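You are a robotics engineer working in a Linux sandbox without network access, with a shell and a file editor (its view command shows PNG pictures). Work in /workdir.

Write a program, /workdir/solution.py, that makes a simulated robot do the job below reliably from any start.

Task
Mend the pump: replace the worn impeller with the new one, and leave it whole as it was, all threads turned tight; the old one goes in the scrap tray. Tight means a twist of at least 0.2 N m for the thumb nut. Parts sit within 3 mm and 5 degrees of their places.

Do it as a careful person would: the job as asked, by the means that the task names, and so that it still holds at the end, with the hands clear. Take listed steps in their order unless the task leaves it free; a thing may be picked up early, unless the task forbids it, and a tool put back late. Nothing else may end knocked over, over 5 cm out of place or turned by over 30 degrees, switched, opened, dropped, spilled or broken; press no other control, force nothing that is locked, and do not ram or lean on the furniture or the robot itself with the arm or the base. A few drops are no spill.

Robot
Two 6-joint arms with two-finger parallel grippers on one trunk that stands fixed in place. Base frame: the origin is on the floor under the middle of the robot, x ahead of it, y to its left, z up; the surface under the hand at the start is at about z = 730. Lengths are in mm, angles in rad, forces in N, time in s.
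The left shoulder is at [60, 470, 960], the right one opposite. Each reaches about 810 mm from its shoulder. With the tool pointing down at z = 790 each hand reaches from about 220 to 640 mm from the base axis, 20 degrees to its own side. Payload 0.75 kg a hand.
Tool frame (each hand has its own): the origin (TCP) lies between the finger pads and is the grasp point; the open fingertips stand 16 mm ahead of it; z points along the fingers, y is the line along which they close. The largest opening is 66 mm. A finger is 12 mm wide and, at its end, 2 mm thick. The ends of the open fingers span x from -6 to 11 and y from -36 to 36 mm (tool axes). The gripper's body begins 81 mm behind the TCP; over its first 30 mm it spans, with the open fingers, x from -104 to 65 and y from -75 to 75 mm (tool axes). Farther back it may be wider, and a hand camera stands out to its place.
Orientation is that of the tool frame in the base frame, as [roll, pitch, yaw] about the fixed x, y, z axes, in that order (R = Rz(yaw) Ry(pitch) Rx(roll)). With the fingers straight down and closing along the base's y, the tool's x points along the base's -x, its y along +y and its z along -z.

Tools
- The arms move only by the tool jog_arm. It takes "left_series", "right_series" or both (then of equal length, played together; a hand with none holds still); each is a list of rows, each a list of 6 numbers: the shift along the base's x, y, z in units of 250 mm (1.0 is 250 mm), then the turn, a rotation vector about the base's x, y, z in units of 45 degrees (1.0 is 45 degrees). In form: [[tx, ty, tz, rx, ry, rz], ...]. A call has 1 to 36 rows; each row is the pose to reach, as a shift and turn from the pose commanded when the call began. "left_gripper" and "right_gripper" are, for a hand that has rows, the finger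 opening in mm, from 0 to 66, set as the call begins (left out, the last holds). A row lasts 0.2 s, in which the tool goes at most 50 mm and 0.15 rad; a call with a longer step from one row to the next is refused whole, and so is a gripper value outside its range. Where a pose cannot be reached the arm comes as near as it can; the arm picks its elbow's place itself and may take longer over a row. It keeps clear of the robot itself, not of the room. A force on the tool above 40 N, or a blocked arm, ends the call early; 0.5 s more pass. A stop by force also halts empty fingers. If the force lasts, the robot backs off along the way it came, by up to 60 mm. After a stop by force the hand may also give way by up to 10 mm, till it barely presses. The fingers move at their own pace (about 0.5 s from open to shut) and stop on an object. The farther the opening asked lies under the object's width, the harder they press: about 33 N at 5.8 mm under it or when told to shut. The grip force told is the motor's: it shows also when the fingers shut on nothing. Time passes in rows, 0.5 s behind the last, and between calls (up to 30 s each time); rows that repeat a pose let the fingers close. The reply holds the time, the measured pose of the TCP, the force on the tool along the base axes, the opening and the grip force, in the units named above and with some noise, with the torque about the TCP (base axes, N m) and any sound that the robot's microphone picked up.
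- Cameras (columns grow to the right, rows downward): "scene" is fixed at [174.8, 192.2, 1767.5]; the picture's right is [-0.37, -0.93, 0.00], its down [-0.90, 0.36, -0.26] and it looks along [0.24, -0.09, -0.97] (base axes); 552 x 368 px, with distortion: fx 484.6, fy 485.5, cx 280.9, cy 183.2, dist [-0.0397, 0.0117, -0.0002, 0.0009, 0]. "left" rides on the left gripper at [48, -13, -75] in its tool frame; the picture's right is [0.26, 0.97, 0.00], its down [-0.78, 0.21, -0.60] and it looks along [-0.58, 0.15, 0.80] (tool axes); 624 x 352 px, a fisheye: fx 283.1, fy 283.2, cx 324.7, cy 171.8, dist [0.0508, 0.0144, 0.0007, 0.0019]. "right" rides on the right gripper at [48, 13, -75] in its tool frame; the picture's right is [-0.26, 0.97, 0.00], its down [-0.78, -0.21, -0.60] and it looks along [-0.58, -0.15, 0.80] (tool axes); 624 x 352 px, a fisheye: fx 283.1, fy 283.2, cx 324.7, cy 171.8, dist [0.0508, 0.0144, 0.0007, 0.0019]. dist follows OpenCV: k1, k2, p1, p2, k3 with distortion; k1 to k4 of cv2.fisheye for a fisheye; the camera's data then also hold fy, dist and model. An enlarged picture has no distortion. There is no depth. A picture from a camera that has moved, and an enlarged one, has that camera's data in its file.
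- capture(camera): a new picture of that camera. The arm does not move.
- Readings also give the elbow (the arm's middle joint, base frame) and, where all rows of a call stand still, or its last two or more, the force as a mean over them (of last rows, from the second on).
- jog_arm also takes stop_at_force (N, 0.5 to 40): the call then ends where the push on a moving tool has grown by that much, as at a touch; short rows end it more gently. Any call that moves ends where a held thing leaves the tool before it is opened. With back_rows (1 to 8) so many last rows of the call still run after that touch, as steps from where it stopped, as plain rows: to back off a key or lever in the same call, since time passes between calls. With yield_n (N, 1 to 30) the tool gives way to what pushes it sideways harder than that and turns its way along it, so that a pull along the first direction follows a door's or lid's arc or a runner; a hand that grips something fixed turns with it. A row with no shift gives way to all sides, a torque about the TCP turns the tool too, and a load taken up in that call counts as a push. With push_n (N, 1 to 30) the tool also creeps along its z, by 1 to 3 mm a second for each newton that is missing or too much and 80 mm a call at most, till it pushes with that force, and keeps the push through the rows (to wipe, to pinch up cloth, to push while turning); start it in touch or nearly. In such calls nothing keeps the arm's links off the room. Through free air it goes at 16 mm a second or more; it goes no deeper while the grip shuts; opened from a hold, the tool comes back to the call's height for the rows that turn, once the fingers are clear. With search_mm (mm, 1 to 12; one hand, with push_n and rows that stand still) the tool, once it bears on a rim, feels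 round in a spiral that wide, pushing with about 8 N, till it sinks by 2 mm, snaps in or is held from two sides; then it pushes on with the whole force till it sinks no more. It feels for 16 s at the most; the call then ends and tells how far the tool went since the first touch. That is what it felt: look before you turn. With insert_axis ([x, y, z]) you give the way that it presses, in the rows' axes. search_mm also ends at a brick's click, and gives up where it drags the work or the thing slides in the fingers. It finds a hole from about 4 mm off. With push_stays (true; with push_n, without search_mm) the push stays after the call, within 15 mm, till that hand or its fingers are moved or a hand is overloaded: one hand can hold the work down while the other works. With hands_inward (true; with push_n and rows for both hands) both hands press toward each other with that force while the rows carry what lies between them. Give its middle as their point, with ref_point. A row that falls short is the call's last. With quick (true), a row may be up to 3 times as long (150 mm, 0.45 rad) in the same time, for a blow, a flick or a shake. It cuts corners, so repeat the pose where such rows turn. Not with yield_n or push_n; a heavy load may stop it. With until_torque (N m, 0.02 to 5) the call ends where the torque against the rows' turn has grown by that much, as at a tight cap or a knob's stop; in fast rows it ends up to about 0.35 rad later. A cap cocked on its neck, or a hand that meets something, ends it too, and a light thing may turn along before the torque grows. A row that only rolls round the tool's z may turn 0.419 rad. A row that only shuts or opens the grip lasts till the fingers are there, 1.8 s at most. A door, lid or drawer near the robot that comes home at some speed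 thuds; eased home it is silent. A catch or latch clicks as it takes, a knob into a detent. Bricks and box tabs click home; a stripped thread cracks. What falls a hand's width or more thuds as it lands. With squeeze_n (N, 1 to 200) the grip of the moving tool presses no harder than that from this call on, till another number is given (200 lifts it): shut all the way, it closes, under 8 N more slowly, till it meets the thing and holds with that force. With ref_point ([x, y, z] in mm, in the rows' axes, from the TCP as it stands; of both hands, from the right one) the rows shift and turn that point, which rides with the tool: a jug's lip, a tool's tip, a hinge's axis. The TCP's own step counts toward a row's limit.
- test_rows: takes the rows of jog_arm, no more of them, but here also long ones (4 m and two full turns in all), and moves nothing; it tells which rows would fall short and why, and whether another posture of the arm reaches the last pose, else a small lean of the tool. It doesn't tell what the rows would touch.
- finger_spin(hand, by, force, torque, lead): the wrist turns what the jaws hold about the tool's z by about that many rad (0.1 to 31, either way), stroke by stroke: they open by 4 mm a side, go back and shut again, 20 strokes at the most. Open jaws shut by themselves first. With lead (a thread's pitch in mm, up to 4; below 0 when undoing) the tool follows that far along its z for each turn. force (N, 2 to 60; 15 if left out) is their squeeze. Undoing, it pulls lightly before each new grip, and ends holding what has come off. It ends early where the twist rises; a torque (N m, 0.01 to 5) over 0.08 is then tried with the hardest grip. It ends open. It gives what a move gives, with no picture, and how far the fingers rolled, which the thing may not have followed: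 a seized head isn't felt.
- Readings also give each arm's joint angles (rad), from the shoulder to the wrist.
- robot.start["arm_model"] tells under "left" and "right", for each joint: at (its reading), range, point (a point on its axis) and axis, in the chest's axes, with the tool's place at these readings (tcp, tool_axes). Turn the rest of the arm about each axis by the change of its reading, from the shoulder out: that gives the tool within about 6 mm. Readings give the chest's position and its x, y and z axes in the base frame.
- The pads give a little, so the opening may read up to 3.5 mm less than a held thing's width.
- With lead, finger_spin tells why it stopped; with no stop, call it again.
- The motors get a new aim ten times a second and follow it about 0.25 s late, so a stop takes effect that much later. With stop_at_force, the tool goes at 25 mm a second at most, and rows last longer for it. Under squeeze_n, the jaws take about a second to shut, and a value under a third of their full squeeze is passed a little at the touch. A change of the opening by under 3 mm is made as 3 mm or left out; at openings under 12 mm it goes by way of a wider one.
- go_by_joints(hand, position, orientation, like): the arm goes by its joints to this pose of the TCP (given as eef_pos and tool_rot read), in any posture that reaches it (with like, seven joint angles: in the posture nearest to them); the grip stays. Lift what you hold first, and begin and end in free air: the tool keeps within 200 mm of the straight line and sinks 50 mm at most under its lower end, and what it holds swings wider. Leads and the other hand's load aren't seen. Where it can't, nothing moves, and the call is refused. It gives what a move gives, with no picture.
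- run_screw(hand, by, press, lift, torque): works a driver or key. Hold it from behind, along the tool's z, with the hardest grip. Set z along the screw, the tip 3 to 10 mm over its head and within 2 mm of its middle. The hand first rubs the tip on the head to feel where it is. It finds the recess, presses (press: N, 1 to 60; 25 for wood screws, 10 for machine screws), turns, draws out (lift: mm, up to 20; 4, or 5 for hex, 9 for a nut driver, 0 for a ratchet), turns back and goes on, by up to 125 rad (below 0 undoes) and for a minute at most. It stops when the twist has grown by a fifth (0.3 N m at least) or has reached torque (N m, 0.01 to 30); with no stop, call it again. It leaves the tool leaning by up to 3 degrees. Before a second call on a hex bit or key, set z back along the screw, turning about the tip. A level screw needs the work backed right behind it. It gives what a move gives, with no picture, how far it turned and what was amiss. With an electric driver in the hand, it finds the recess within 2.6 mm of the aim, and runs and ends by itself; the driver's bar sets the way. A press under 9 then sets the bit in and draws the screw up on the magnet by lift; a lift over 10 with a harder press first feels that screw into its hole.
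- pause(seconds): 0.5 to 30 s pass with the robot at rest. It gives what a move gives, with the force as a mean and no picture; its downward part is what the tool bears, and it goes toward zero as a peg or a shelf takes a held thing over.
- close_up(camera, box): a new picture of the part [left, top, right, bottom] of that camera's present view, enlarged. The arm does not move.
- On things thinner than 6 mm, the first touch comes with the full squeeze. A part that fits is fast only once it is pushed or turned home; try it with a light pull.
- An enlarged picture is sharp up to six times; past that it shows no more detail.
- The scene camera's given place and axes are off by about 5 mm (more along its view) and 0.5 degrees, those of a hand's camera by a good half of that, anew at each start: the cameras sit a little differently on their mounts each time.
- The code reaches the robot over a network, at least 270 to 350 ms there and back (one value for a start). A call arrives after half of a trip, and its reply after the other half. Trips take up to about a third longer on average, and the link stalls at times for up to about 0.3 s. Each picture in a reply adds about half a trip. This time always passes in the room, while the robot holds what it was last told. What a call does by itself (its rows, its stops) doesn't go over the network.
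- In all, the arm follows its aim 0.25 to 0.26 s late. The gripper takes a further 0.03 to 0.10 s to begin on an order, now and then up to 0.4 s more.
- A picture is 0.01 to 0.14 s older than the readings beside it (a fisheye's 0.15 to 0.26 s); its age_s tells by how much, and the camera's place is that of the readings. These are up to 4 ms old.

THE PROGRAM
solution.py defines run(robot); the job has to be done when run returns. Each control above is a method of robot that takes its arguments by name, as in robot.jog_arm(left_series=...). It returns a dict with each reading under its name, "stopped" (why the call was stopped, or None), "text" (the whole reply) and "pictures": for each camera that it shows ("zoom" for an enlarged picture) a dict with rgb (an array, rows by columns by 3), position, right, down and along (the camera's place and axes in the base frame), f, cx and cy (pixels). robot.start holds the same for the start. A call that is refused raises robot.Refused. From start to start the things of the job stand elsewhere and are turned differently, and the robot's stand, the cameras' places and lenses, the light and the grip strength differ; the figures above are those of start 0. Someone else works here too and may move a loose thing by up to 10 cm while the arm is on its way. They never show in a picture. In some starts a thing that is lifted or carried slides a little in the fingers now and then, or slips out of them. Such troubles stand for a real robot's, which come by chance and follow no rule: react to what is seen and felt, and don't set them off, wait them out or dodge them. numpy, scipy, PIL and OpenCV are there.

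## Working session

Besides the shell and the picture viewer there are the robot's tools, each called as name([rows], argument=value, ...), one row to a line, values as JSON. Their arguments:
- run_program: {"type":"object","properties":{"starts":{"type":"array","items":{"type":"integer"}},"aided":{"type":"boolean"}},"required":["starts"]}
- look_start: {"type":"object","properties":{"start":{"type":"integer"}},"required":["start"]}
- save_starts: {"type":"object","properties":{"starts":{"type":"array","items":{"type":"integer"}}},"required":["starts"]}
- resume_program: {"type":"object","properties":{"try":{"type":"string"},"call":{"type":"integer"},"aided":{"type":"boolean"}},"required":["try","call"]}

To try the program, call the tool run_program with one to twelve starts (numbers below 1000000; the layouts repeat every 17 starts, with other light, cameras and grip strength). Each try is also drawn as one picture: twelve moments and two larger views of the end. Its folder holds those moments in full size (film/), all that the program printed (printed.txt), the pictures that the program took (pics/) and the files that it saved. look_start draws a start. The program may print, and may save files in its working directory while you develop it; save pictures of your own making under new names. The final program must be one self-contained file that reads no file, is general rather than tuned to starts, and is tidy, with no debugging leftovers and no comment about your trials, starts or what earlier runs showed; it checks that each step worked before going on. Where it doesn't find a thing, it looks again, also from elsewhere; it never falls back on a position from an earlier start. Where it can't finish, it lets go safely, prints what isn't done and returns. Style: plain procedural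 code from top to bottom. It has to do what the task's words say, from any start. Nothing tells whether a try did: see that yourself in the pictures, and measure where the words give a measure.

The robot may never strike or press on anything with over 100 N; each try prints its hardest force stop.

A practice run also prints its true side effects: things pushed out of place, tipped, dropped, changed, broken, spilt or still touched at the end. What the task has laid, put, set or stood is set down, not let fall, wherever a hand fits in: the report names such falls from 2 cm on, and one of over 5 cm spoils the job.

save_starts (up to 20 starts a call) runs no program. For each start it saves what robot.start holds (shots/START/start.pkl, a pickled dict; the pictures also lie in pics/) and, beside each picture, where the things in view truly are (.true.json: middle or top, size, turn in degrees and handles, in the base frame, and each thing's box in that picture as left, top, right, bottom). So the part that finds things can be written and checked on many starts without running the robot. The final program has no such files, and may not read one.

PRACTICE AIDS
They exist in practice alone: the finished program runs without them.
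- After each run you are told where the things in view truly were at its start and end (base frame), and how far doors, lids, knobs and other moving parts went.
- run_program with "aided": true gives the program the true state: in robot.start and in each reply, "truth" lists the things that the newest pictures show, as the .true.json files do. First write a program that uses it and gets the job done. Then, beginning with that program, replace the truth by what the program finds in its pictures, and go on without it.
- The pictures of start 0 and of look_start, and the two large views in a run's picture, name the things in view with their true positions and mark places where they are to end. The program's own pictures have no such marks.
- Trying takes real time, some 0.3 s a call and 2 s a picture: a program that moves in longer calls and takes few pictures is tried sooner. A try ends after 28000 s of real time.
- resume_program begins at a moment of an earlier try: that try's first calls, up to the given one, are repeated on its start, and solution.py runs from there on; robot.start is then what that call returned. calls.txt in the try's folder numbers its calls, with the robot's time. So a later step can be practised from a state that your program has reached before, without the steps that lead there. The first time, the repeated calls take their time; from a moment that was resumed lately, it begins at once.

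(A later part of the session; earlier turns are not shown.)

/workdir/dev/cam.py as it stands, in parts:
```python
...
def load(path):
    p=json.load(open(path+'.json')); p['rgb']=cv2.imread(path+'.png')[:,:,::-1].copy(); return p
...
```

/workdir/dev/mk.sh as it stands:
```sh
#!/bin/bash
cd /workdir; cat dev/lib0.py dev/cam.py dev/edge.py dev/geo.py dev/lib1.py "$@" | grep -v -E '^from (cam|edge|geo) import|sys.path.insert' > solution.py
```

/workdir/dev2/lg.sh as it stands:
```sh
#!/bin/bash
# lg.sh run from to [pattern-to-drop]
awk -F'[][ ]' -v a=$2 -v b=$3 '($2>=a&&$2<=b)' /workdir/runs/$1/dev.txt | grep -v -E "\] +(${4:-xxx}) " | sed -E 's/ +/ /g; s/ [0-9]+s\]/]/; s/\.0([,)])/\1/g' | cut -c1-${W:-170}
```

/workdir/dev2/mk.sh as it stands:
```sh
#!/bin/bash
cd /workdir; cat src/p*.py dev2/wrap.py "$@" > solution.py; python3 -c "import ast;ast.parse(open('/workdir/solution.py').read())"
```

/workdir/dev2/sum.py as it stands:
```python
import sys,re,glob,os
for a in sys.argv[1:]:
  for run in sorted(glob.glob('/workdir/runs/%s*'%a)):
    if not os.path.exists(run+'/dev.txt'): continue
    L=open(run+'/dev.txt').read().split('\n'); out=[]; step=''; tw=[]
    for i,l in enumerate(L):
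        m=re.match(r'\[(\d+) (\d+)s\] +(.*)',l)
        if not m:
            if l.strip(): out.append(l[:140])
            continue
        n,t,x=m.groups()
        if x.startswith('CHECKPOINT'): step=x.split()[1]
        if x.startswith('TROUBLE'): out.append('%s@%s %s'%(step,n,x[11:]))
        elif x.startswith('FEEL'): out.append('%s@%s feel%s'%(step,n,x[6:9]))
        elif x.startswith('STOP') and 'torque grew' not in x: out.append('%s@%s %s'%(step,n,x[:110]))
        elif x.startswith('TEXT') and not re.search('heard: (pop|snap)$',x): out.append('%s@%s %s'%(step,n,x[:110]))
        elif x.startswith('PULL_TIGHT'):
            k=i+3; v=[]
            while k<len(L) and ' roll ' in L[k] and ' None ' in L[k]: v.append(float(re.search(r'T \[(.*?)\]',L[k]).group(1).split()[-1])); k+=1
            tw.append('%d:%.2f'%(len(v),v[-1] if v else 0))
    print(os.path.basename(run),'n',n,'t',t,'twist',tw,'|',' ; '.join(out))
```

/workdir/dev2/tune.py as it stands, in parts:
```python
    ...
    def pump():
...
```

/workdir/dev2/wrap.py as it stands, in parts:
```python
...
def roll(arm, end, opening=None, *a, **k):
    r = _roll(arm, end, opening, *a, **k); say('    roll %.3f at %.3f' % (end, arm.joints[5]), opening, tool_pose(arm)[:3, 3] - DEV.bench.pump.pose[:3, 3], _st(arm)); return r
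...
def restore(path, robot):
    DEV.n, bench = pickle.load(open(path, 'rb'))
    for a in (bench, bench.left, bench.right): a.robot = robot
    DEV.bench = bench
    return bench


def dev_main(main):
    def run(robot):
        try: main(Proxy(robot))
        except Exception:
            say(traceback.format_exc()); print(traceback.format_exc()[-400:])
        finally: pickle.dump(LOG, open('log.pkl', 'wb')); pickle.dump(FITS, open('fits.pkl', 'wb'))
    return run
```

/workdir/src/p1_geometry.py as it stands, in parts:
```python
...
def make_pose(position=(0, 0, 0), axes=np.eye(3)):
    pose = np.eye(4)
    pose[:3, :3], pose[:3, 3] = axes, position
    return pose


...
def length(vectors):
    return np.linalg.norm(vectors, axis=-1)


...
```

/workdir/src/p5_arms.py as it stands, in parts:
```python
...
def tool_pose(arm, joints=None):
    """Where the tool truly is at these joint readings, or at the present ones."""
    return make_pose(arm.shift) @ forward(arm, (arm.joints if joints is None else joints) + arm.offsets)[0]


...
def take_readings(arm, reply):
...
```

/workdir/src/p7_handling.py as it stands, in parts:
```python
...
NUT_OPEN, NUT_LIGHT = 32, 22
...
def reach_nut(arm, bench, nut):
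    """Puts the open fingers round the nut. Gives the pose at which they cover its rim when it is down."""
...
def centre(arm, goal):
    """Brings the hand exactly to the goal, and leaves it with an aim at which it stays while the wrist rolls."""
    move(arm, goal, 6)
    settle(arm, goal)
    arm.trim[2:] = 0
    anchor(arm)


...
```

View /workdir/runs/042_start1006/film.png

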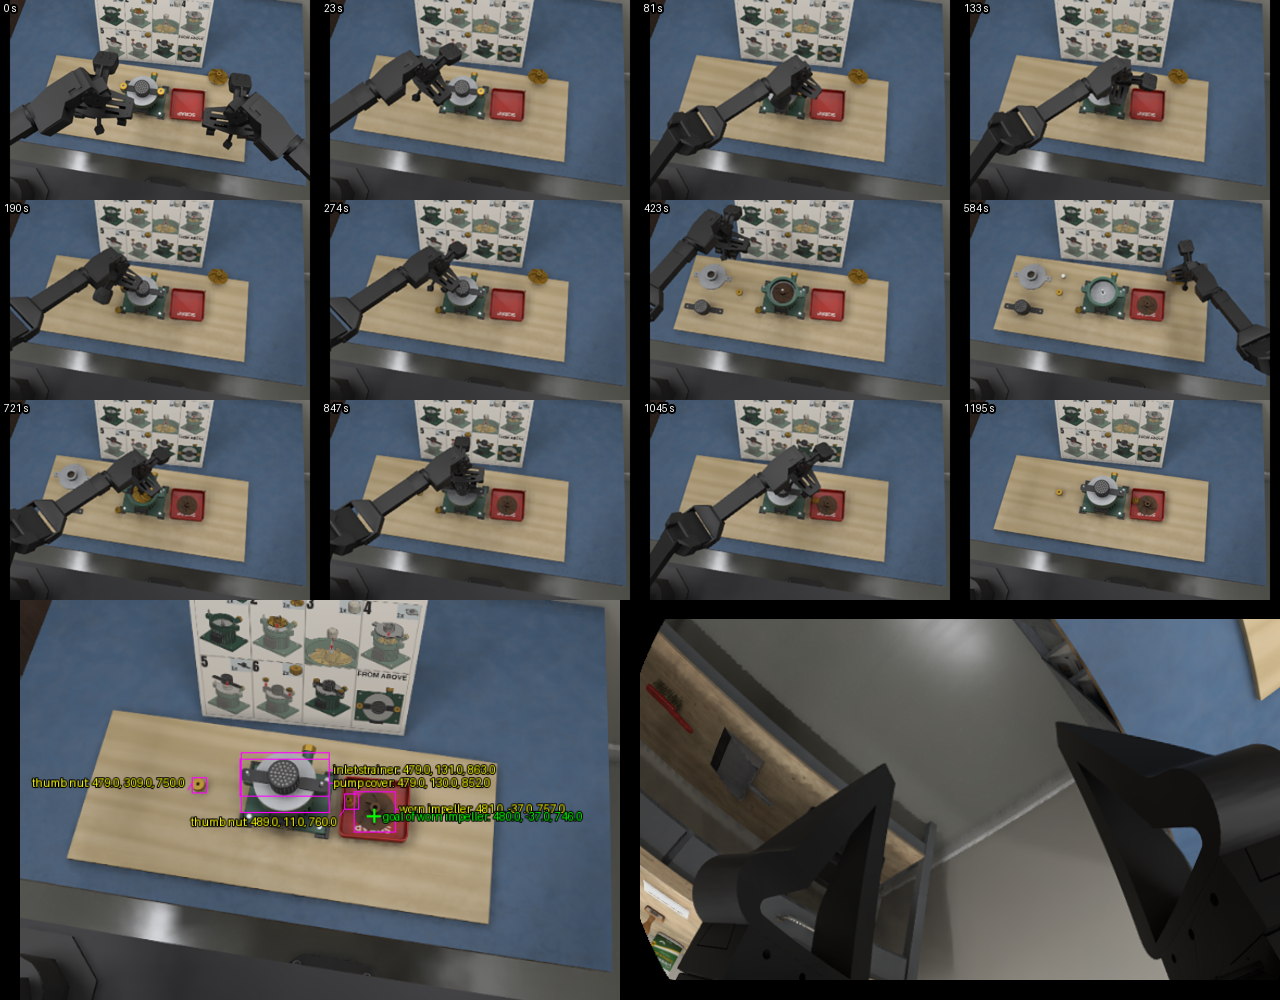

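```bash
cd /workdir && python3 dev2/sum.py 043 | cut -c1-900; W=190 dev2/lg.sh 043_start1010 0 100 "xxx" | head -130
```

```text
043_start1006 n 545 t 1251 twist ['8:0.35', '8:0.37'] | 11@401 feel1.0 ; 12@483 feel1.0
043_start1009 n 548 t 1240 twist ['10:0.39', '9:0.38'] | 07@295 feel1.0 ; 11@408 feel1.0 ; 12@486 feel1.0 ; 12@487 feel1.5 ; 12@488 feel2.0 ; 12@489 feel2.5
043_start1010 n 685 t 1487 twist ['0:0.00', '12:0.33', '9:0.37'] | 01@84 STOP stopped in row 8 (left hand): the held thing left the tool; the commanded pose is now the measured one ; 01@84 TEXT stopped in row 8 (left hand): the held thing left the tool; the commanded pose is now the measured one ; 01@85 park the right thumb nut slipped out of the fingers ; 09@428 feel1.0 ; 09@429 feel1.5 ; 12@598 STOP stopped in row 7 (left hand): the held thing left the tool; the commanded pose is now the measured one ; 12@598 TEXT stopped in row 7 (left hand): the held thing left the tool; the commanded pose is now the measured one ; 12@599 insert the left thumb nut slipped out of the fingers
[0] CHECKPOINT 00 call 0
[0] SURVEY
[2] move right (329.8 -600.2 1009.8 | h -25.8 tilt 0.0 0) off [ 1.4 0.3 -1.4 0.16 0.12 -0.03] F [ 2.4 -0.3 -0.3] T [ 0.03 0.02 -0.04] w 66.0 0
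[4] move left (329.8 599.8 1009.8 | h 25.8 tilt 0.0 0) off [ 0.7 0.6 -0.9 0.11 0.24 -0.2 ] F [-1. -0.1 -2.2] T [ 0.07 -0.08 0.01] w 66.0 0
[4] SEARCH pump
[4] SPOT_FROM_AFAR pump
[6] fit 1 pump share 0.83 n 617 (481.6 80.7 738.5 | h -0.1 tilt -0.1 -0.1) moved [ 3.4 -1.47 -3.45 0.07 -0.06 -0.11] 
[6] SEARCH scrap tray
[6] SPOT_FROM_AFAR scrap tray
[8] fit 2 scrap tray share 0.88 n 245 (388.2 -185.4 740.7 | h 89.8 tilt 0.1 0.1) moved [-4.29 3.27 -1.3 -0.14 0.09 -0.19] 
[8] SEARCH new impeller
[8] SPOT_FROM_AFAR new impeller
[10] fit 3 new impeller share 0.77 n 133 (442.8 -57.3 741.7 | h 3.2 tilt 0.0 -0) moved [-2.9 -0.42 -0.26 0.03 0.04 3.17] [(442, -59, 753, -92, 0)]
[11] move left (415.5 141.7 992.0 | h -42.7 tilt 4.2 -3.9) off [-1.26 1.81 2.2 -0.03 0.27 0.07] F [-2.2 2.3 -1.4] T [ 0.05 0.12 -0.03] w 66.0 0
[12] fit 4 pump share 0.81 n 550 (480.0 75.3 740.9 | h -2.9 tilt -0.5 -0.4) moved [-1.65 -5.33 -1.13 0.41 -0.46 -2.82] [(486, 80, 802, -90, 0)]
[13] move left (452.2 107.8 942.0 | h 31.8 tilt 0.0 0) off [-0.44 0.3 0.38 0.23 -0.03 0.08] F [-2.4 1.5 -1.2] T [0. 0. 0.] w 66.0 0
[14] fit 5 pump share 0.86 n 386 (482.7 85.1 741.2 | h -0.1 tilt -0.1 0) moved [ 1.08 4.41 -0.8 -0.03 -0.08 -0.03] [(486, 80, 802, -90, 0)]
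[16] move left (452.2 107.8 942.0 | h -117.2 tilt 0.0 0) off [ 0.97 0.19 0.72 -0.25 -0.15 0.08] F [-0.5 0. -0.8] T [-0.06 -0.1 -0.01] w 66.0 0
[17] fit 6 pump share 0.78 n 363 (481.5 80.1 742.0 | h -0.1 tilt 0.3 0.1) moved [-0.1 -0.59 -0.02 -0.13 0.3 0.02] [(486, 80, 802, -90, 0)]
[18] move left (378.7 175.6 932.0 | h -42.7 tilt 16.4 -15.1) off [ 0.13 -1.24 1.69 -0.22 -0.21 0.16] F [ 3. -2.1 1.2] T [0.07 0.11 0. ] w 66.0 0
[19] fit 7 pump share 0.78 n 569 (482.6 78.3 741.4 | h -0.2 tilt -0.0 0.1) moved [ 0.99 -2.4 -0.64 -0.11 -0.02 -0.09] [(486, 80, 802, -90, 0)]
[19] fit 8 fingers share 1.00 n 72 (-3.1 -0.0 2.7 | h 0.2 tilt -0.1 0) moved [-3.11 -0.01 2.66 -0.01 -0.11 0.17] 
[19] fit 9 fingers share 0.82 n 59 (-0.6 -2.9 -4.5 | h -0.4 tilt 0.0 -0.2) moved [-0.6 -2.85 -1.48 0.22 0.01 -0.41] 
[19] fit 10 fingers share 1.00 n 72 (-3.1 -0.0 2.7 | h 0.2 tilt -0.1 0) moved [-3.1 -0.01 -0.33 -0.01 -0.11 0.17] 
[19] fit 11 fingers share 0.86 n 62 (-0.6 -2.9 -4.5 | h -0.5 tilt 0.0 -0.2) moved [-0.62 -2.88 1.46 0.24 0.03 -0.46] 
[19] fit 12 fingers share 1.00 n 72 (-3.1 -0.0 2.7 | h 0.2 tilt -0.1 0) moved [-3.11 -0.01 -3.32 -0.02 -0.11 0.17] 
[19] calib left [-0.27 -0.26 0.55 0.5 -0.34 2.34] [ 3.32 0.5 -0.06] [ 2.85 -0.18 -2.76 -0.16 0.15 -0.15]
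[19] CHECKPOINT 01 call 19
[19] TAKE_OFF_NUT right thumb nut
[19] UNDO left right thumb nut
[20] move left (479.9 16.4 931.3 | h -47.4 tilt 8.1 -8.8) off [-2.13 1.15 4.17 -0.3 -0.4 -0.1 ] F [-2. 2.3 -0.5] T [ 0.02 0.03 -0.03] w 66.0 0
[21] move left (479.9 16.4 914.3 | h -47.4 tilt 8.1 -8.8) off [-0.86 -0.18 2.43 -0.19 -0.17 -0.04] F [ 4.8 -5.5 0.7] T [ 0.05 0.09 -0.02] w 66.0 0
[22] fit 13 pump share 0.90 n 298 (481.9 80.8 742.4 | h -0.2 tilt 0.0 0.1) moved [ 0.33 0.13 0.41 -0.06 0.03 -0.06] [(486, 80, 802, -90, 0)]
[23] move left (480.2 16.5 894.7 | h -47.4 tilt 8.1 -8.8) off [-0.27 1.26 -5.77 0.57 0.62 -0.12] F [-0.5 0.4 -1.3] T [-0.12 -0.06 -0.03] w 32.0 0
[24] move left (480.2 16.5 872.7 | h -47.4 tilt 8.1 -8.8) off [ 0.19 0.16 1.83 -0.04 -0.18 -0.27] F [-5.1 6.3 -2.2] T [-0.12 -0.06 -0.04] w 32.0 0
[25] settle 1 off [ 0.19 -0.13 1.03 -0.28 -0.24 0.06] trim [-0.5 3.94 -3.1 1.1 1.17 0.14]
[27] roll -2.850 at -2.839 32 [ -1.76 -64.34 132.09] F [ 2. -2.3 0. ] T [0.14 0.05 0.02] w 32.0 0
[28] roll 2.850 at 2.841 0 [ -1.56 -64.63 132.38] F [ 1.8 -2.1 0.1] T [ 0.04 -0.11 -0.03] w 25.3 33
[29] roll -2.850 at -2.836 32 [ -1.36 -64.63 132.58] F [ 5.2 -6. 1.7] T [0.08 0.13 0. ] w 32.2 0
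[30] roll 2.850 at 2.836 22 [ -1.05 -65.13 131.49] F [ 4.1 -6.3 1.8] T [ 0.02 0.12 -0.05] w 24.8 18
[31] roll -2.850 at -2.845 32 [ -1.76 -64.34 132.48] F [-1.1 1.3 -0.3] T [0.05 0.05 0.03] w 31.7 0
[32] roll 2.850 at 2.835 22 [ -1.45 -64.74 132.38] F [-1. 1.6 0.3] T [-0.03 -0.03 -0.06] w 24.8 19
[33] roll -2.850 at -2.803 32 [-22.67 -70.78 124.01] F [-14.3 7. 0.4] T [0.01 0.28 0.42] w 32.2 1
[34] move left (480.2 16.5 874.3 | h 153.4 tilt 5.7 -8) off [-16.43 -3.14 -6.92 1.24 2.71 0.03] F [-21.7 15.1 -4.5] T [0.04 0.21 0.35] w 32.2 1
[38] settle 4 off [1.59 0.69 0.75 0.19 0.01 0.09] trim [-1.99 2.61 -2.77 -2.06 -1.44 -2.44]
[40] roll 2.850 at 2.837 22 [ 1.47 -65.22 134.65] F [ 8.3 -9.2 5.7] T [ 0.13 -0.01 -0.04] w 24.8 18
[41] roll -2.850 at -2.839 32 [ 0.75 -63.42 134.04] F [0.1 1.6 0.3] T [-0.05 -0.1 0.03] w 31.5 0
[42] roll 2.850 at 2.842 22 [ 1.26 -65.12 138.54] F [ 1.3 -0.7 3.4] T [-0.06 -0.2 -0.11] w 24.6 17
[43] roll -2.850 at -2.838 32 [ 1.04 -62.42 136.44] F [-1.6 1.8 0.6] T [ 0.02 0.06 -0.01] w 31.5 0
[44] move left (480.2 16.5 875.4 | h 153.5 tilt 5.9 -7.9) off [ 0.37 0.51 -3.54 0.11 0.2 0.07] F [ 0.8 -1.6 -0.4] T [-0.09 -0.09 -0.05] w 31.5 0
[48] settle 4 off [0.58 0.1 0.76 0. 0. 0. ] trim [-0.66 1.46 0.43 -0.62 -0.75 0.98]
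[50] roll 2.850 at 2.838 22 [ 1.26 -65.11 139.43] F [ 6.3 -5.1 8. ] T [ 0.14 0.07 -0.03] w 24.6 18
[51] roll -0.800 at -0.786 32 [ -1.06 -64.41 135.04] F [ 6.5 -6.5 0.8] T [ 0.09 0.06 -0.01] w 31.5 0
[52] roll 0.800 at 0.785 22 [ -2.06 -65.59 133.63] F [ 5.6 -7.2 0.1] T [ 0.41 0. -0.05] w 25.3 22
[53] roll -0.800 at -0.788 32 [ -0.65 -64.92 138.04] F [ 3.3 -3.3 1.2] T [ 0.07 0.11 -0.05] w 32.2 0
[54] move left (480.2 16.5 876.1 | h -90.1 tilt 6.1 -8.3) off [ 0.16 0.14 -2.64 0.11 -0.01 -0.1 ] F [-1.3 0.9 -2. ] T [-0.07 -0.1 -0.03] w 32.2 1
[58] settle 4 off [ 0.88 -0.79 3.16 -0.17 -0.1 0.25] trim [-0.06 0.89 -0.62 0.05 0.86 -0.06]
[60] roll 0.800 at 0.794 22 [ -0.36 -65.29 137.43] F [-0.2 0.2 -0.7] T [ 0.33 -0.04 -0.04] w 25.3 21
[61] roll -0.800 at -0.787 32 [ -1.15 -65.9 137.94] F [-2.4 2.9 -2. ] T [-0.04 -0.06 -0.01] w 32.2 0
[62] move left (480.2 16.5 876.2 | h -90.1 tilt 6.2 -8.6) off [ 0.15 -0.15 -1.79 0.05 -0.12 -0.08] F [ 4.5 -2.3 -1. ] T [-0.06 -0.07 0.03] w 32.4 0
[66] settle 4 off [-0.06 0.96 -3.09 0.12 0.11 0.11] trim [ 0.03 0.68 -2.52 0.94 3.19 -0.62]
[68] roll 0.800 at 0.792 22 [ -4.5 -65.94 131.13] F [-6.3 4.5 -4.1] T [ 0.01 -0.11 -0.07] w 24.6 17
[69] roll -0.800 at -0.789 32 [ -1.7 -63.75 134.23] F [-6.2 5.7 -1.9] T [-0.08 -0.08 -0.04] w 32.4 0
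[70] roll 0.800 at 0.785 22 [ -2.99 -65.74 133.53] F [ 10.1 -10.9 5. ] T [ 0.29 0. -0.05] w 25.3 20
[71] roll -0.042 at -0.029 32 [ -2.9 -64.24 132.83] F [ 5.8 -6.7 1.4] T [0.05 0.06 0. ] w 32.2 0
[72] move left (480.2 16.5 894.7 | h -47.4 tilt 8.1 -8.8) off [-1.08 0.19 -2.29 0.18 -0.07 0.12] F [ 5.3 -5.6 0.8] T [0.08 0.06 0. ] w 32.2 0
[73] move left (480.2 16.5 914.7 | h -47.4 tilt 8.1 -8.8) off [ 0.3 0.16 4.22 0. -0.22 0.19] F [-3.2 2.6 -1.6] T [-0.02 0.03 0.01] w 66.0 0
[73] TAKE_OFF right thumb nut
[73] PARK left right thumb nut
[73] PICK left right thumb nut
[74] move left (480.1 16.6 922.0 | h -47.4 tilt 8.5 -9.2) off [-0.13 0.18 4.52 -0.09 -0.12 0.16] F [-0.1 1.1 0. ] T [-0.01 0. 0.01] w 66.0 0
[75] fit 14 pump share 0.78 n 254 (484.8 80.3 742.6 | h -0.1 tilt 0.0 0) moved [ 2.89 -0.52 0.17 -0.02 0.01 0.05] [(488, 79, 802, -90, 0)]
[76] move left (483.0 16.1 896.2 | h -47.2 tilt 8.9 -9.6) off [-0.58 -0.02 0.82 -0.02 -0.02 0.05] F [-5.5 7.2 -2. ] T [-0.08 0. 0. ] w 39.1 0
[77] move left (483.0 16.1 880.2 | h -47.2 tilt 8.9 -9.6) off [ 0.6 -0.86 3.83 -0.31 -0.2 0.06] F [-4.3 4.1 -1.4] T [-0.03 -0.01 -0.04] w 39.1 0
[81] settle 4 off [-0.01 -0.35 0.73 -0.18 -0.09 0.07] trim [-0.55 2.84 6.74 1.19 -6.35 -3.45]
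[82] fingers 0 F [ 3.1 -2.7 4.2] T [ 0.03 0.26 -0.03] w 24.8 33
[83] move left (483.1 15.3 901.7 | h -47.2 tilt 9.1 -9.8) off [ -0.71 4.25 -14.63 0.95 0.74 0.1 ] F [ 1.3 0.3 -15.3] T [ 0.09 0.01 -0.07] w 24.6 33
[84] STOP stopped in row 8 (left hand): the held thing left the tool; the commanded pose is now the measured one
[84] TEXT stopped in row 8 (left hand): the held thing left the tool; the commanded pose is now the measured one
[85] TROUBLE in park the right thumb nut slipped out of the fingers
[85] RECOVER
[86] fingers 32.0 F [ 1.9 -0.5 0.1] T [0. 0.07 0. ] w 32.0 0
[87] move left (481.0 18.4 924.0 | h -47.5 tilt 7.2 -7.5) off [-0.61 0.31 -2.21 -0.81 -0.82 -0.09] F [ 4.1 -5.2 0.6] T [ 0.07 0.11 -0.03] w 32.0 0
[87] SEARCH right thumb nut
[87] SPOT_FROM_HAND left right thumb nut
[88] move left (440.0 62.5 964.0 | h -47.3 tilt 0.0 0) off [ 1.47 1.85 -3.71 -0.04 0.19 -0.08] F [-4.2 5.7 -3.6] T [-0.1 -0.06 -0.01] w 66.0 0
[90] fit 15 right thumb nut share 0.06 n 5 (601.6 211.7 741.9 | h -0.0 tilt -0.0 -0) moved [-3.55 2.35 -0.1 0. -0. -0. ] [(483, 144, 858, -89, 0), (484, 12, 864, -93, 0)]
[90] fit 16 right thumb nut share 0.06 n 5 (601.3 211.2 741.7 | h -0.0 tilt -0.2 -0.1) moved [-3.8 1.8 -0.33 0.11 -0.21 -0. ] [(483, 144, 858, -89, 0), (484, 12, 864, -93, 0)]
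[90] fit 17 right thumb nut share 0.06 n 5 (601.5 211.3 741.7 | h 0.0 tilt -0.1 -14.1) moved [-3.68 1.92 -0.31 -0.12 -0.12 -0.01] [(483, 144, 858, -89, 0), (484, 12, 864, -93, 0)]
[90] fit 18 right thumb nut share 0.07 n 5 (610.6 211.7 742.9 | h 0.0 tilt 16.6 -0.9) moved [ 5.48 2.3 0.9 0.87 2.5 -0.11] [(483, 144, 858, -89, 0), (484, 12, 864, -93, 0)]
[90] fit 19 right thumb nut share 0.07 n 5 (601.7 206.0 741.4 | h 0.0 tilt 0.2 13.5) moved [-3.46 -3.32 -0.63 0.68 0.23 -0.02] [(483, 144, 858, -89, 0), (484, 12, 864, -93, 0)]
[90] fit 20 right thumb nut share 0.05 n 4 (603.6 206.9 741.7 | h -0.0 tilt -14.2 -0.5) moved [-1.6 -2.45 -0.35 0.48 -0.03 0.05] [(483, 144, 858, -89, 0), (484, 12, 864, -93, 0)]
[91] fit 21 right thumb nut share 0.07 n 5 (602.2 -17.7 741.7 | h -0.0 tilt 0.0 0) moved [-4. 4.49 -0.3 -0. 0. -0. ] [(483, 144, 858, -89, 0), (484, 12, 864, -93, 0)]
[91] fit 22 right thumb nut share 0.06 n 5 (602.5 -18.7 741.3 | h -0.0 tilt 0.1 0.5) moved [-3.73 3.53 -0.67 -0.47 0.15 -0. ] [(483, 144, 858, -89, 0), (484, 12, 864, -93, 0)]
[91] fit 23 right thumb nut share 0.07 n 5 (602.5 -23.1 741.6 | h 0.0 tilt -0.3 -13.8) moved [-3.73 -0.88 -0.39 -0.35 -0.3 -0.03] [(483, 144, 858, -89, 0), (484, 12, 864, -93, 0)]
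[91] fit 24 right thumb nut share 0.09 n 7 (611.9 -20.8 742.7 | h -0.0 tilt 16.4 2.2) moved [ 5.67 1.47 0.75 -2.21 2.35 0.26] [(483, 144, 858, -89, 0), (484, 12, 864, -93, 0)]
[91] fit 25 right thumb nut share 0.07 n 5 (602.6 -20.6 741.5 | h -0.0 tilt -0.1 14.3) moved [-3.65 1.67 -0.54 -0.17 -0.1 0.01] [(483, 144, 858, -89, 0), (484, 12, 864, -93, 0)]
[91] fit 26 right thumb nut share 0.07 n 5 (604.5 -17.7 741.5 | h 0.0 tilt -14.1 0.7) moved [-1.68 4.5 -0.48 -0.74 0.04 -0.08] [(483, 144, 858, -89, 0), (484, 12, 864, -93, 0)]
[92] fit 27 right thumb nut share 0.06 n 5 (602.8 -169.9 741.8 | h 0.0 tilt -0.0 0) moved [-4.53 -0.71 -0.17 -0. -0. 0. ] [(483, 144, 858, -89, 0), (484, 12, 864, -93, 0)]
[92] fit 28 right thumb nut share 0.06 n 5 (602.9 -170.5 741.7 | h -0.0 tilt -0.3 0.5) moved [-4.37 -1.29 -0.34 -0.46 -0.31 -0. ] [(483, 144, 858, -89, 0), (484, 12, 864, -93, 0)]
[92] fit 29 right thumb nut share 0.06 n 5 (603.4 -166.3 741.1 | h -0.0 tilt 0.3 -13.2) moved [-3.89 2.91 -0.9 -1.03 0.31 0.03] [(483, 144, 858, -89, 0), (484, 12, 864, -93, 0)]
[92] fit 30 right thumb nut share 0.10 n 8 (613.0 -169.9 742.8 | h 0.0 tilt 15.1 -1.9) moved [ 5.69 -0.7 0.77 1.94 0.94 -0.24] [(483, 144, 858, -89, 0), (484, 12, 864, -93, 0)]
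[92] fit 31 right thumb nut share 0.08 n 6 (603.8 -164.2 740.9 | h 0.0 tilt 0.4 14.8) moved [-3.52 4.99 -1.14 -0.69 0.43 -0.05] [(483, 144, 858, -89, 0), (484, 12, 864, -93, 0)]
[92] fit 32 right thumb nut share 0.06 n 5 (605.4 -165.1 741.2 | h 0.0 tilt -14.0 0.9) moved [-1.92 4.08 -0.83 -0.92 0.23 -0.1 ] [(483, 144, 858, -89, 0), (484, 12, 864, -93, 0)]
[93] fit 33 right thumb nut share 0.99 n 76 (485.4 14.5 859.8 | h 0.0 tilt 0.0 -0) moved [-0.65 1.39 3.78 0.02 0. 0.01] [(483, 144, 858, -89, 0), (484, 12, 864, -93, 0)]
[93] TAKE_OFF_NUT right thumb nut
[93] UNDO left right thumb nut
[94] move left (483.1 16.0 961.6 | h -47.2 tilt 8.5 -9.2) off [-1.41 -0.57 0.59 -2.13 -1.78 -0.04] F [ 4.3 -5.5 3.1] T [0.09 0.09 0.01] w 66.0 0
[95] move left (483.1 16.0 914.8 | h -47.2 tilt 8.5 -9.2) off [ 0.53 0.22 2.69 -0.17 -0.11 -0.12] F [-7.3 7.5 -3. ] T [-0.05 -0.09 0.02] w 66.0 0
[96] fit 34 pump share 0.82 n 279 (487.0 79.1 742.6 | h -0.1 tilt 0.0 0) moved [ 2.19 -1.16 0.02 -0.03 0.04 -0.04] [(491, 78, 802, -90, 0)]
[97] move left (485.1 15.0 894.8 | h -47.2 tilt 8.9 -9.6) off [-1.1 0.42 -3.61 0.25 0.27 -0.27] F [-5. 6.7 -2.2] T [-0.08 -0.12 0.03] w 32.0 0
[98] move left (485.1 15.0 876.4 | h -47.2 tilt 8.9 -9.6) off [-1.44 0.69 -7.2 0.52 0.5 -0.12] F [ 3.8 -4.2 0. ] T [ 0.12 0.07 -0.02] w 32.0 0
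```

```bash
cd /workdir && cat > dev2/x17.py <<'EOF'

def experiment(robot):
    bench = restore(STATE, robot)
    arm = bench.left; nut = bench.nuts[0]
    take_readings(arm, robot.start)
    goal = reach_nut(arm, bench, nut)
    for off in [(0, 0, 0), (0, 0, -3), (0, 0, -6), (0, 2, 3), (0, 2, 0)]:
        roll(arm, 0.0, NUT_OPEN)
        g = make_pose(goal[:3, 3] + off, tool_pose(arm)[:3, :3])
        centre(arm, g)
        print('off', off, 'at', (tool_pose(arm)[:3, 3] - bench.pump.pose[:3, 3]).round(1))
        p0 = tool_pose(arm)[:3, 3]; out = []
        for a in np.arange(-0.25, -2.9, -0.25):
            roll(arm, a)
            d = tool_pose(arm)[:3, 3] - p0
            out.append('%.0f:%.0f,%.0f,%.0f/%.2f' % (np.degrees(np.arctan2(*tool_pose(arm)[1::-1, 1])), *d, arm.torque @ tool_pose(arm)[:3, 2]))
            if length(d) > 5:
                robot.close_up(camera='left', box=[200, 40, 450, 240]); break
        print(' '.join(out))
STATE='/workdir/runs/043_start1010/state_01.pkl'
run = dev_main(experiment)
EOF
dev2/mk.sh dev2/x17.py
```

```text
(no output)
```

resume_program(try="043_start1010", call=19, aided=true)

```text
start 1010: the program ran to its end; ended at 152 s after 81 calls; force stops 0; side effects: pump nut is still touched; picture: runs/044_start1010/film.png
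truly, at the start (base frame, mm): new impeller middle [442.0, -59.0, 753.0], turned -92.0 degrees; pump cover middle [479.0, 80.0, 852.0], turned -90.0 degrees; inlet strainer middle [479.0, 80.0, 863.0], turned -90.0 degrees; thumb nut middle [479.0, 146.0, 858.0], turned -90.0 degrees; thumb nut middle [479.0, 14.0, 858.0], turned -90.0 degrees; scrap tray top [389.0, -190.0, 746.0], turned -90.0 degrees; scrap tray middle [389.0, -190.0, 754.0], turned -90.0 degrees; coolant pump middle [486.0, 80.0, 802.0], turned -90.0 degrees; pump board middle [459.0, 80.0, 742.0], turned -90.0 degrees
truly, at the end (base frame, mm): new impeller middle [442.0, -59.0, 753.0], turned -92.0 degrees; pump cover middle [479.0, 80.0, 852.0], turned -90.0 degrees; inlet strainer middle [479.0, 80.0, 863.0], turned -90.0 degrees; thumb nut middle [479.0, 146.0, 858.0], turned -90.0 degrees; thumb nut middle [479.0, 14.0, 858.0], turned -81.0 degrees; scrap tray top [389.0, -190.0, 746.0], turned -90.0 degrees; coolant pump middle [486.0, 80.0, 802.0], turned -90.0 degrees; pump board middle [459.0, 80.0, 742.0], turned -90.0 degrees; scrap tray middle [389.0, -190.0, 754.0], turned -90.0 degrees; leaflet middle [776.0, 81.0, 863.0], turned -93.0 degrees
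off (0, 0, 0) at [ -1.8 -64.5 131. ]
31:-0,0,-0/-0.01 17:-1,0,0/0.01 3:-0,0,-0/0.01 -11:-1,0,-0/0.03 -26:-0,-0,-0/0.01 -40:-1,1,-0/0.00 -55:-1,1,-3/-0.04 -69:-4,-1,-3/0.01
off (0, 0, -3) at [ -0.8 -64.8 131.2]
31:-0,0,0/0.00 17:-0,0,1/0.01 3:-0,-0,0/-0.01 -11:-0,-0,1/0.02 -26:-0,-0,1/0.01 -40:0,0,1/-0.04 -55:0,-0,1/-0.02 -69:-1,0,0/-0.02 -84:-1,0,1/-0.00 -98:-0,0,0/0.02 -112:-0,0,1/0.05
off (0, 0, -6) at [ -0.6 -64.5 127.7]
31:-0,-1,-0/-0.01 17:-1,0,-1/0.01 3:-1,1,-1/-0.03 -11:-0,-0,-1/0.01 -26:-3,-1,-1/0.01 -40:-6,-4,-1/-0.10
off (0, 2, 3) at [ -2.  -62.4 133.7]
31:-1,1,-4/0.01 17:-2,1,-4/0.00 3:-1,2,-3/-0.01 -11:-1,0,-2/-0.02 -25:-0,1,-2/0.02 -40:0,1,-2/-0.01 -55:2,2,-1/-0.05 -70:1,0,0/-0.03 -84:-1,-0,0/-0.03 -98:-0,-0,1/-0.01 -113:-0,-0,2/0.02
off (0, 2, 0) at [ -1.7 -62.5 130.9]
31:-0,0,0/0.04 17:-0,-0,-3/-0.06 3:-1,1,-2/0.01 -11:-1,1,-1/-0.00 -26:-0,1,-1/-0.02 -40:-0,1,-1/0.02 -55:1,1,0/-0.03 -70:-0,0,-0/-0.04 -84:-0,0,0/-0.01 -98:-0,1,0/-0.02 -112:0,0,-1/0.00
```

```bash
cd /workdir && python3 - <<'EOF'
import pickle,numpy as np
np.set_printoptions(precision=1,suppress=True,linewidth=170)
L=pickle.load(open('runs/044_start1010/log.pkl','rb'))
q0=None
for l in L[4:]:
    r=l['r']
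    if 'left_joint angles' not in r: continue
    q=np.array(r['left_joint angles']); 
    if q0 is None: q0=q; print(q.round(3).tolist())
    s=l['kw'].get('left_series'); 
    print(l['n'],l['name'][:3],len(s) if s else '',(q-q0)*1e3,np.array(r['left_eef_pos']),np.array(r['left_ft_force']), 'lastrow',np.array(s[-1][:3])*250 if s else '')
EOF
```

```text
[0.831, 0.937, 0.0, 0.642, -0.009, 1.372, -0.04]
23 jog 7 [0. 0. 0. 0. 0. 0. 0.] [475.9  16.5 891.2] [ 3.3 -2.5 -0.4] lastrow [  0.7  -0.1 -20.7]
24 jog 6 [  2.  -3.   0.  70.   0. -82.  -4.] [476.4  15.5 872.9] [ 5.2 -4.9 -0.3] lastrow [  0.8  -0.8 -21.1]
25 go_  [  2.  -3.   0.  72.   0. -86.  -2.] [476.9  15.1 872.7] [ 6.6 -6.1  0.7] lastrow 
26 jog 4 [  2.  -5.   0.  75.   0. -82.  35.] [476.3  15.8 871.7] [-4.1  3.6 -1.7] lastrow [0. 0. 0.]
27 jog 4 [  2.   2.   0.  56.   0. -70.  38.] [476.2  15.  873.1] [-1.8  2.5 -1.2] lastrow [-0.1 -0.4 -0.4]
28 go_  [  2.   2.   0.  56.   0. -70.  38.] [476.3  15.  873.2] [ 2.9 -2.9 -0.6] lastrow 
29 jog 1 [   2.    2.    0.   56.    0.  -68. -204.] [476.2  15.1 873.2] [ 0.4  0.1 -0.8] lastrow [0. 0. 0.]
30 jog 1 [   2.    2.    0.   56.    2.  -66. -450.] [475.8  15.3 873.3] [ 1.1 -1.   0.2] lastrow [0. 0. 0.]
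31 jog 1 [   2.    2.    0.   58.   -1.  -68. -697.] [476.2  15.5 873. ] [ 3.  -3.9 -0.5] lastrow [0. 0. 0.]
32 jog 1 [   2.    2.    0.   58.    0.  -66. -953.] [475.4  15.5 873. ] [-1.   1.4 -1.5] lastrow [0. 0. 0.]
33 jog 1 [    2.     2.     0.    58.     0.   -72. -1201.] [476.1  14.9 873.2] [ 4.  -4.9  0.8] lastrow [0. 0. 0.]
34 jog 1 [    2.     2.     0.    58.    -1.   -68. -1449.] [475.8  15.8 873.1] [ 0.3 -0.4 -0.8] lastrow [0. 0. 0.]
35 jog 1 [    2.     2.     0.    67.     0.   -77. -1702.] [475.   15.6 870.1] [ 7.8 -7.7  2.2] lastrow [0. 0. 0.]
36 jog 1 [    7.     0.     0.    72.     4.   -79. -1946.] [472.5  13.7 870.2] [-1.8  1.9 -1.4] lastrow [0. 0. 0.]
38 jog 8 [  3.  -2.   0.  68.   2. -79.  26.] [475.2  14.7 871.6] [-4.5  4.5 -1.3] lastrow [0. 0. 0.]
39 jog 4 [  0.   7.   0.  61.   2. -82.  21.] [477.   14.7 868.7] [ 6.9 -6.8  7.3] lastrow [ 0.2  0.1 -3.6]
40 jog 3 [  2.   5.   0.  67.   2. -87.  21.] [476.8  14.7 868.8] [ 5.7 -6.5  0.8] lastrow [-0.1  0.1  0.1]
41 jog 3 [  2.   5.   0.  51.   0. -65.  28.] [476.6  15.  873.6] [ 1.  -0.8  0.9] lastrow [0.1 0.2 0.3]
42 jog 3 [  2.   5.   0.  51.   0. -70.  30.] [477.1  14.5 873.6] [ 1.7 -1.7  1.2] lastrow [-0.2 -0.1 -0.2]
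43 jog 3 [  2.   5.   0.  51.   0. -70.  24.] [477.1  14.5 873.5] [-0.9  0.2  0.4] lastrow [ 0.   0.  -0.2]
44 go_  [  2.   5.   0.  51.  -1. -70.  24.] [477.3  14.7 873.4] [ 3.6 -3.   1. ] lastrow 
45 jog 1 [   2.    5.    0.   49.   -1.  -66. -203.] [477.   15.  873.7] [-4.2  4.4 -1.1] lastrow [0. 0. 0.]
46 jog 1 [   2.    5.    0.   49.   -1.  -68. -449.] [477.2  14.8 873.9] [ 2.1 -3.9  0.4] lastrow [0. 0. 0.]
47 jog 1 [   2.    5.    0.   51.    0.  -70. -700.] [477.1  14.4 873.6] [ 2.1 -3.3  1. ] lastrow [0. 0. 0.]
48 jog 1 [   2.    5.    0.   47.    0.  -66. -951.] [477.1  14.4 874.6] [ 1.3 -1.3  0.1] lastrow [0. 0. 0.]
49 jog 1 [    2.     4.     0.    47.     0.   -66. -1201.] [477.1  14.4 874.5] [ 1.7  0.3 -0.2] lastrow [0. 0. 0.]
50 jog 1 [    2.     4.     0.    47.    -3.   -66. -1452.] [477.6  14.8 874.6] [-1.1  1.6  0. ] lastrow [0. 0. 0.]
51 jog 1 [    2.     4.     0.    49.    -1.   -68. -1697.] [477.6  14.6 874.4] [ 5.7 -5.9  1.1] lastrow [0. 0. 0.]
52 jog 1 [    2.     4.     0.    51.    -1.   -68. -1948.] [476.7  15.  873.8] [-1.4  1.7 -0.4] lastrow [0. 0. 0.]
53 jog 1 [    2.     4.     0.    51.    -1.   -66. -2201.] [476.6  15.2 874. ] [-0.7 -0.2 -0.5] lastrow [0. 0. 0.]
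54 jog 1 [    2.     4.     0.    51.    -1.   -70. -2451.] [476.9  14.7 873.9] [ 2.3 -1.3  0.3] lastrow [0. 0. 0.]
55 jog 1 [    2.     4.     0.    49.    -1.   -66. -2698.] [477.   14.9 874.6] [ 1.4 -1.   0.2] lastrow [0. 0. 0.]
56 jog 10 [  2.   4.   0.  47.   2. -66.  26.] [477.4  14.1 875.7] [ 1.  -2.4 -1.1] lastrow [0. 0. 0.]
57 jog 5 [  0.   4.   0.  72.   0. -94.  26.] [477.9  14.5 868.6] [ 0.8 -0.9  1. ] lastrow [-0.5  0.5 -7.1]
58 jog 3 [  0.   2.   0.  74.   0. -96.  23.] [477.9  14.5 868.5] [-0.3  0.3  2.4] lastrow [ 0.  -0.1 -0. ]
59 jog 3 [  0.   2.   0.  72.   0. -93.  23.] [477.5  14.7 868.7] [-1.3  1.2  0.2] lastrow [-0.2  0.1 -0.3]
60 jog 3 [  0.   2.   0.  72.   2. -94.  28.] [477.7  14.7 868.7] [-2.1  1.9  0.9] lastrow [ 0.   0.2 -0.3]
61 jog 3 [   2.   -2.    0.   79.    0. -100.   24.] [477.5  14.7 868.5] [ 1.5 -1.2  3.1] lastrow [-0.2 -0.2 -0.2]
62 go_  [  2.  -2.   0.  75.  -1. -93.  24.] [477.5  15.  869.9] [ 2.3 -2.1  0.6] lastrow 
63 jog 1 [   2.   -2.    0.   77.    0.  -98. -204.] [477.3  14.3 869.5] [ 5.  -5.7  0.5] lastrow [0. 0. 0.]
64 jog 1 [   2.   -2.    0.   79.   -1.  -94. -452.] [477.   15.4 869.1] [-4.5  5.2 -1.5] lastrow [0. 0. 0.]
65 jog 1 [   2.   -2.    0.   79.   -1.  -93. -698.] [476.8  15.6 868.9] [-5.5  5.9 -1.8] lastrow [0. 0. 0.]
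66 jog 1 [   2.   -2.    0.   77.   -1.  -96. -953.] [477.1  15.  869.3] [-0.8  0.3 -0.3] lastrow [0. 0. 0.]
67 jog 1 [    3.    -2.     0.    81.     2.   -96. -1197.] [474.9  13.7 868.5] [-5.6  5.9 -3.4] lastrow [0. 0. 0.]
68 jog 1 [    9.    -2.     0.    81.     9.   -94. -1447.] [471.8  11.2 868.5] [ 0.  -3.6  1.5] lastrow [0. 0. 0.]
70 jog 7 [  2.  -2.   0.  72.   0. -93.  28.] [477.1  13.6 871.5] [ 2.  -1.7  0.5] lastrow [0. 0. 0.]
71 jog 5 [   0.  -17.    0.  107.    0. -105.   26.] [475.5  17.1 870. ] [ 1.2 -1.4 -0.4] lastrow [-1.3  2.6  6.8]
72 jog 3 [  0. -17.   0.  96.   4. -91.  24.] [474.8  17.6 872.9] [-4.5  3.6 -0.9] lastrow [0.2 0.  1. ]
73 jog 3 [  0. -17.   0.  93.  -1. -91.  24.] [476.2  17.9 873.9] [ 2.1 -2.   0.1] lastrow [0.1 0.1 0.3]
74 jog 3 [  0. -17.   0.  88.   2. -86.  24.] [476.1  17.1 875.9] [ 1.5 -0.5  0.8] lastrow [ 0.  -0.2  0.1]
75 go_  [  0. -19.   0.  88.   2. -86.  24.] [476.1  17.1 875.9] [-2.7  4.6 -1.7] lastrow 
76 jog 1 [   0.  -19.    0.  100.    2.  -96. -201.] [475.5  17.9 872.3] [ 2.7 -3.2 -1.8] lastrow [0. 0. 0.]
77 jog 1 [   0.  -19.    0.  100.    2.  -91. -454.] [474.5  18.5 872.1] [-2.2  2.5 -1. ] lastrow [0. 0. 0.]
78 jog 1 [   0.  -19.    0.   98.   -1.  -89. -705.] [475.4  18.6 873.4] [ 0.2  1.6 -1.2] lastrow [0. 0. 0.]
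79 jog 1 [   0.  -19.    0.   96.    2.  -91. -950.] [475.6  17.5 873.8] [-1.   1.6 -1.1] lastrow [0. 0. 0.]
80 jog 1 [   -2.   -19.     0.    96.     0.   -91. -1199.] [475.9  18.5 874.1] [-0.1  1.6 -0.6] lastrow [0. 0. 0.]
81 jog 1 [   -2.   -19.     0.    96.     0.   -93. -1451.] [476.2  18.2 874.4] [ 5.7 -7.1  0.5] lastrow [0. 0. 0.]
82 jog 1 [   -5.   -21.     0.    93.    -3.   -91. -1700.] [478.2  19.3 875.2] [-1.9  1.9 -2.6] lastrow [0. 0. 0.]
83 jog 1 [    0.   -21.     0.    91.    -3.   -91. -1953.] [476.8  17.4 876. ] [ 3.  -3.1  1. ] lastrow [0. 0. 0.]
84 jog 1 [    0.   -21.     0.    91.     2.   -89. -2198.] [475.5  16.9 876.2] [ 0.4  0.  -1.9] lastrow [0. 0. 0.]
85 jog 1 [    0.   -21.     0.    89.     2.   -87. -2454.] [475.7  17.  876.9] [-5.   5.7 -1.3] lastrow [0. 0. 0.]
86 jog 1 [    0.   -21.     0.    86.     0.   -86. -2705.] [475.9  17.  877.5] [-2.7  2.9  0.3] lastrow [0. 0. 0.]
87 jog 10 [  0. -21.   0.  79.   0. -80.  30.] [477.1  16.3 880.4] [-0.9  0.1  0.4] lastrow [0. 0. 0.]
88 jog 5 [   0.  -21.    0.  105.    2. -107.   28.] [476.4  16.7 873.1] [ 2.3 -3.8 -0.5] lastrow [ 0.4 -0.1 -3.4]
89 go_  [   0.  -21.    0.  105.    0. -107.   28.] [476.4  16.9 873.1] [ 3.1 -2.3 -0.2] lastrow 
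90 jog 1 [   0.  -21.    0.  105.    2. -105. -203.] [475.9  17.  873.1] [-1.5 -1.  -1.6] lastrow [0. 0. 0.]
91 jog 1 [   0.  -22.    0.  114.    2. -117. -456.] [476.1  16.8 870.4] [ 3.5 -3.   0.7] lastrow [0. 0. 0.]
92 jog 1 [   0.  -22.    0.  110.    0. -108. -698.] [475.8  17.4 871.5] [ 3.3 -3.  -0.3] lastrow [0. 0. 0.]
93 jog 1 [   0.  -22.    0.  110.    2. -107. -951.] [475.5  17.5 871.8] [ 0.3 -1.  -0.9] lastrow [0. 0. 0.]
94 jog 1 [   -2.   -22.     0.   108.     0.  -107. -1203.] [476.   17.6 872. ] [-2.8  3.  -1.1] lastrow [0. 0. 0.]
95 jog 1 [   -2.   -22.     0.   108.     0.  -107. -1449.] [476.3  17.5 872.3] [1.2 0.4 0.3] lastrow [0. 0. 0.]
96 jog 1 [   -2.   -22.     0.   107.    -1.  -108. -1698.] [477.   17.8 873.4] [ 5.9 -4.1  1.1] lastrow [0. 0. 0.]
97 jog 1 [    0.   -22.     0.   107.    -1.  -107. -1955.] [476.1  17.1 873.1] [ 2.8 -2.4 -0.9] lastrow [0. 0. 0.]
98 jog 1 [    0.   -22.     0.   107.     0.  -107. -2206.] [476.   17.2 873.4] [ 0.7 -1.1  0.1] lastrow [0. 0. 0.]
99 jog 1 [    0.   -24.     0.   107.     0.  -105. -2454.] [476.   17.5 873.5] [-0.5  0.  -1.1] lastrow [0. 0. 0.]
100 jog 1 [    0.   -24.     0.   112.     0.  -114. -2700.] [476.5  17.3 872.2] [ 6.9 -6.8  0.3] lastrow [0. 0. 0.]
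```

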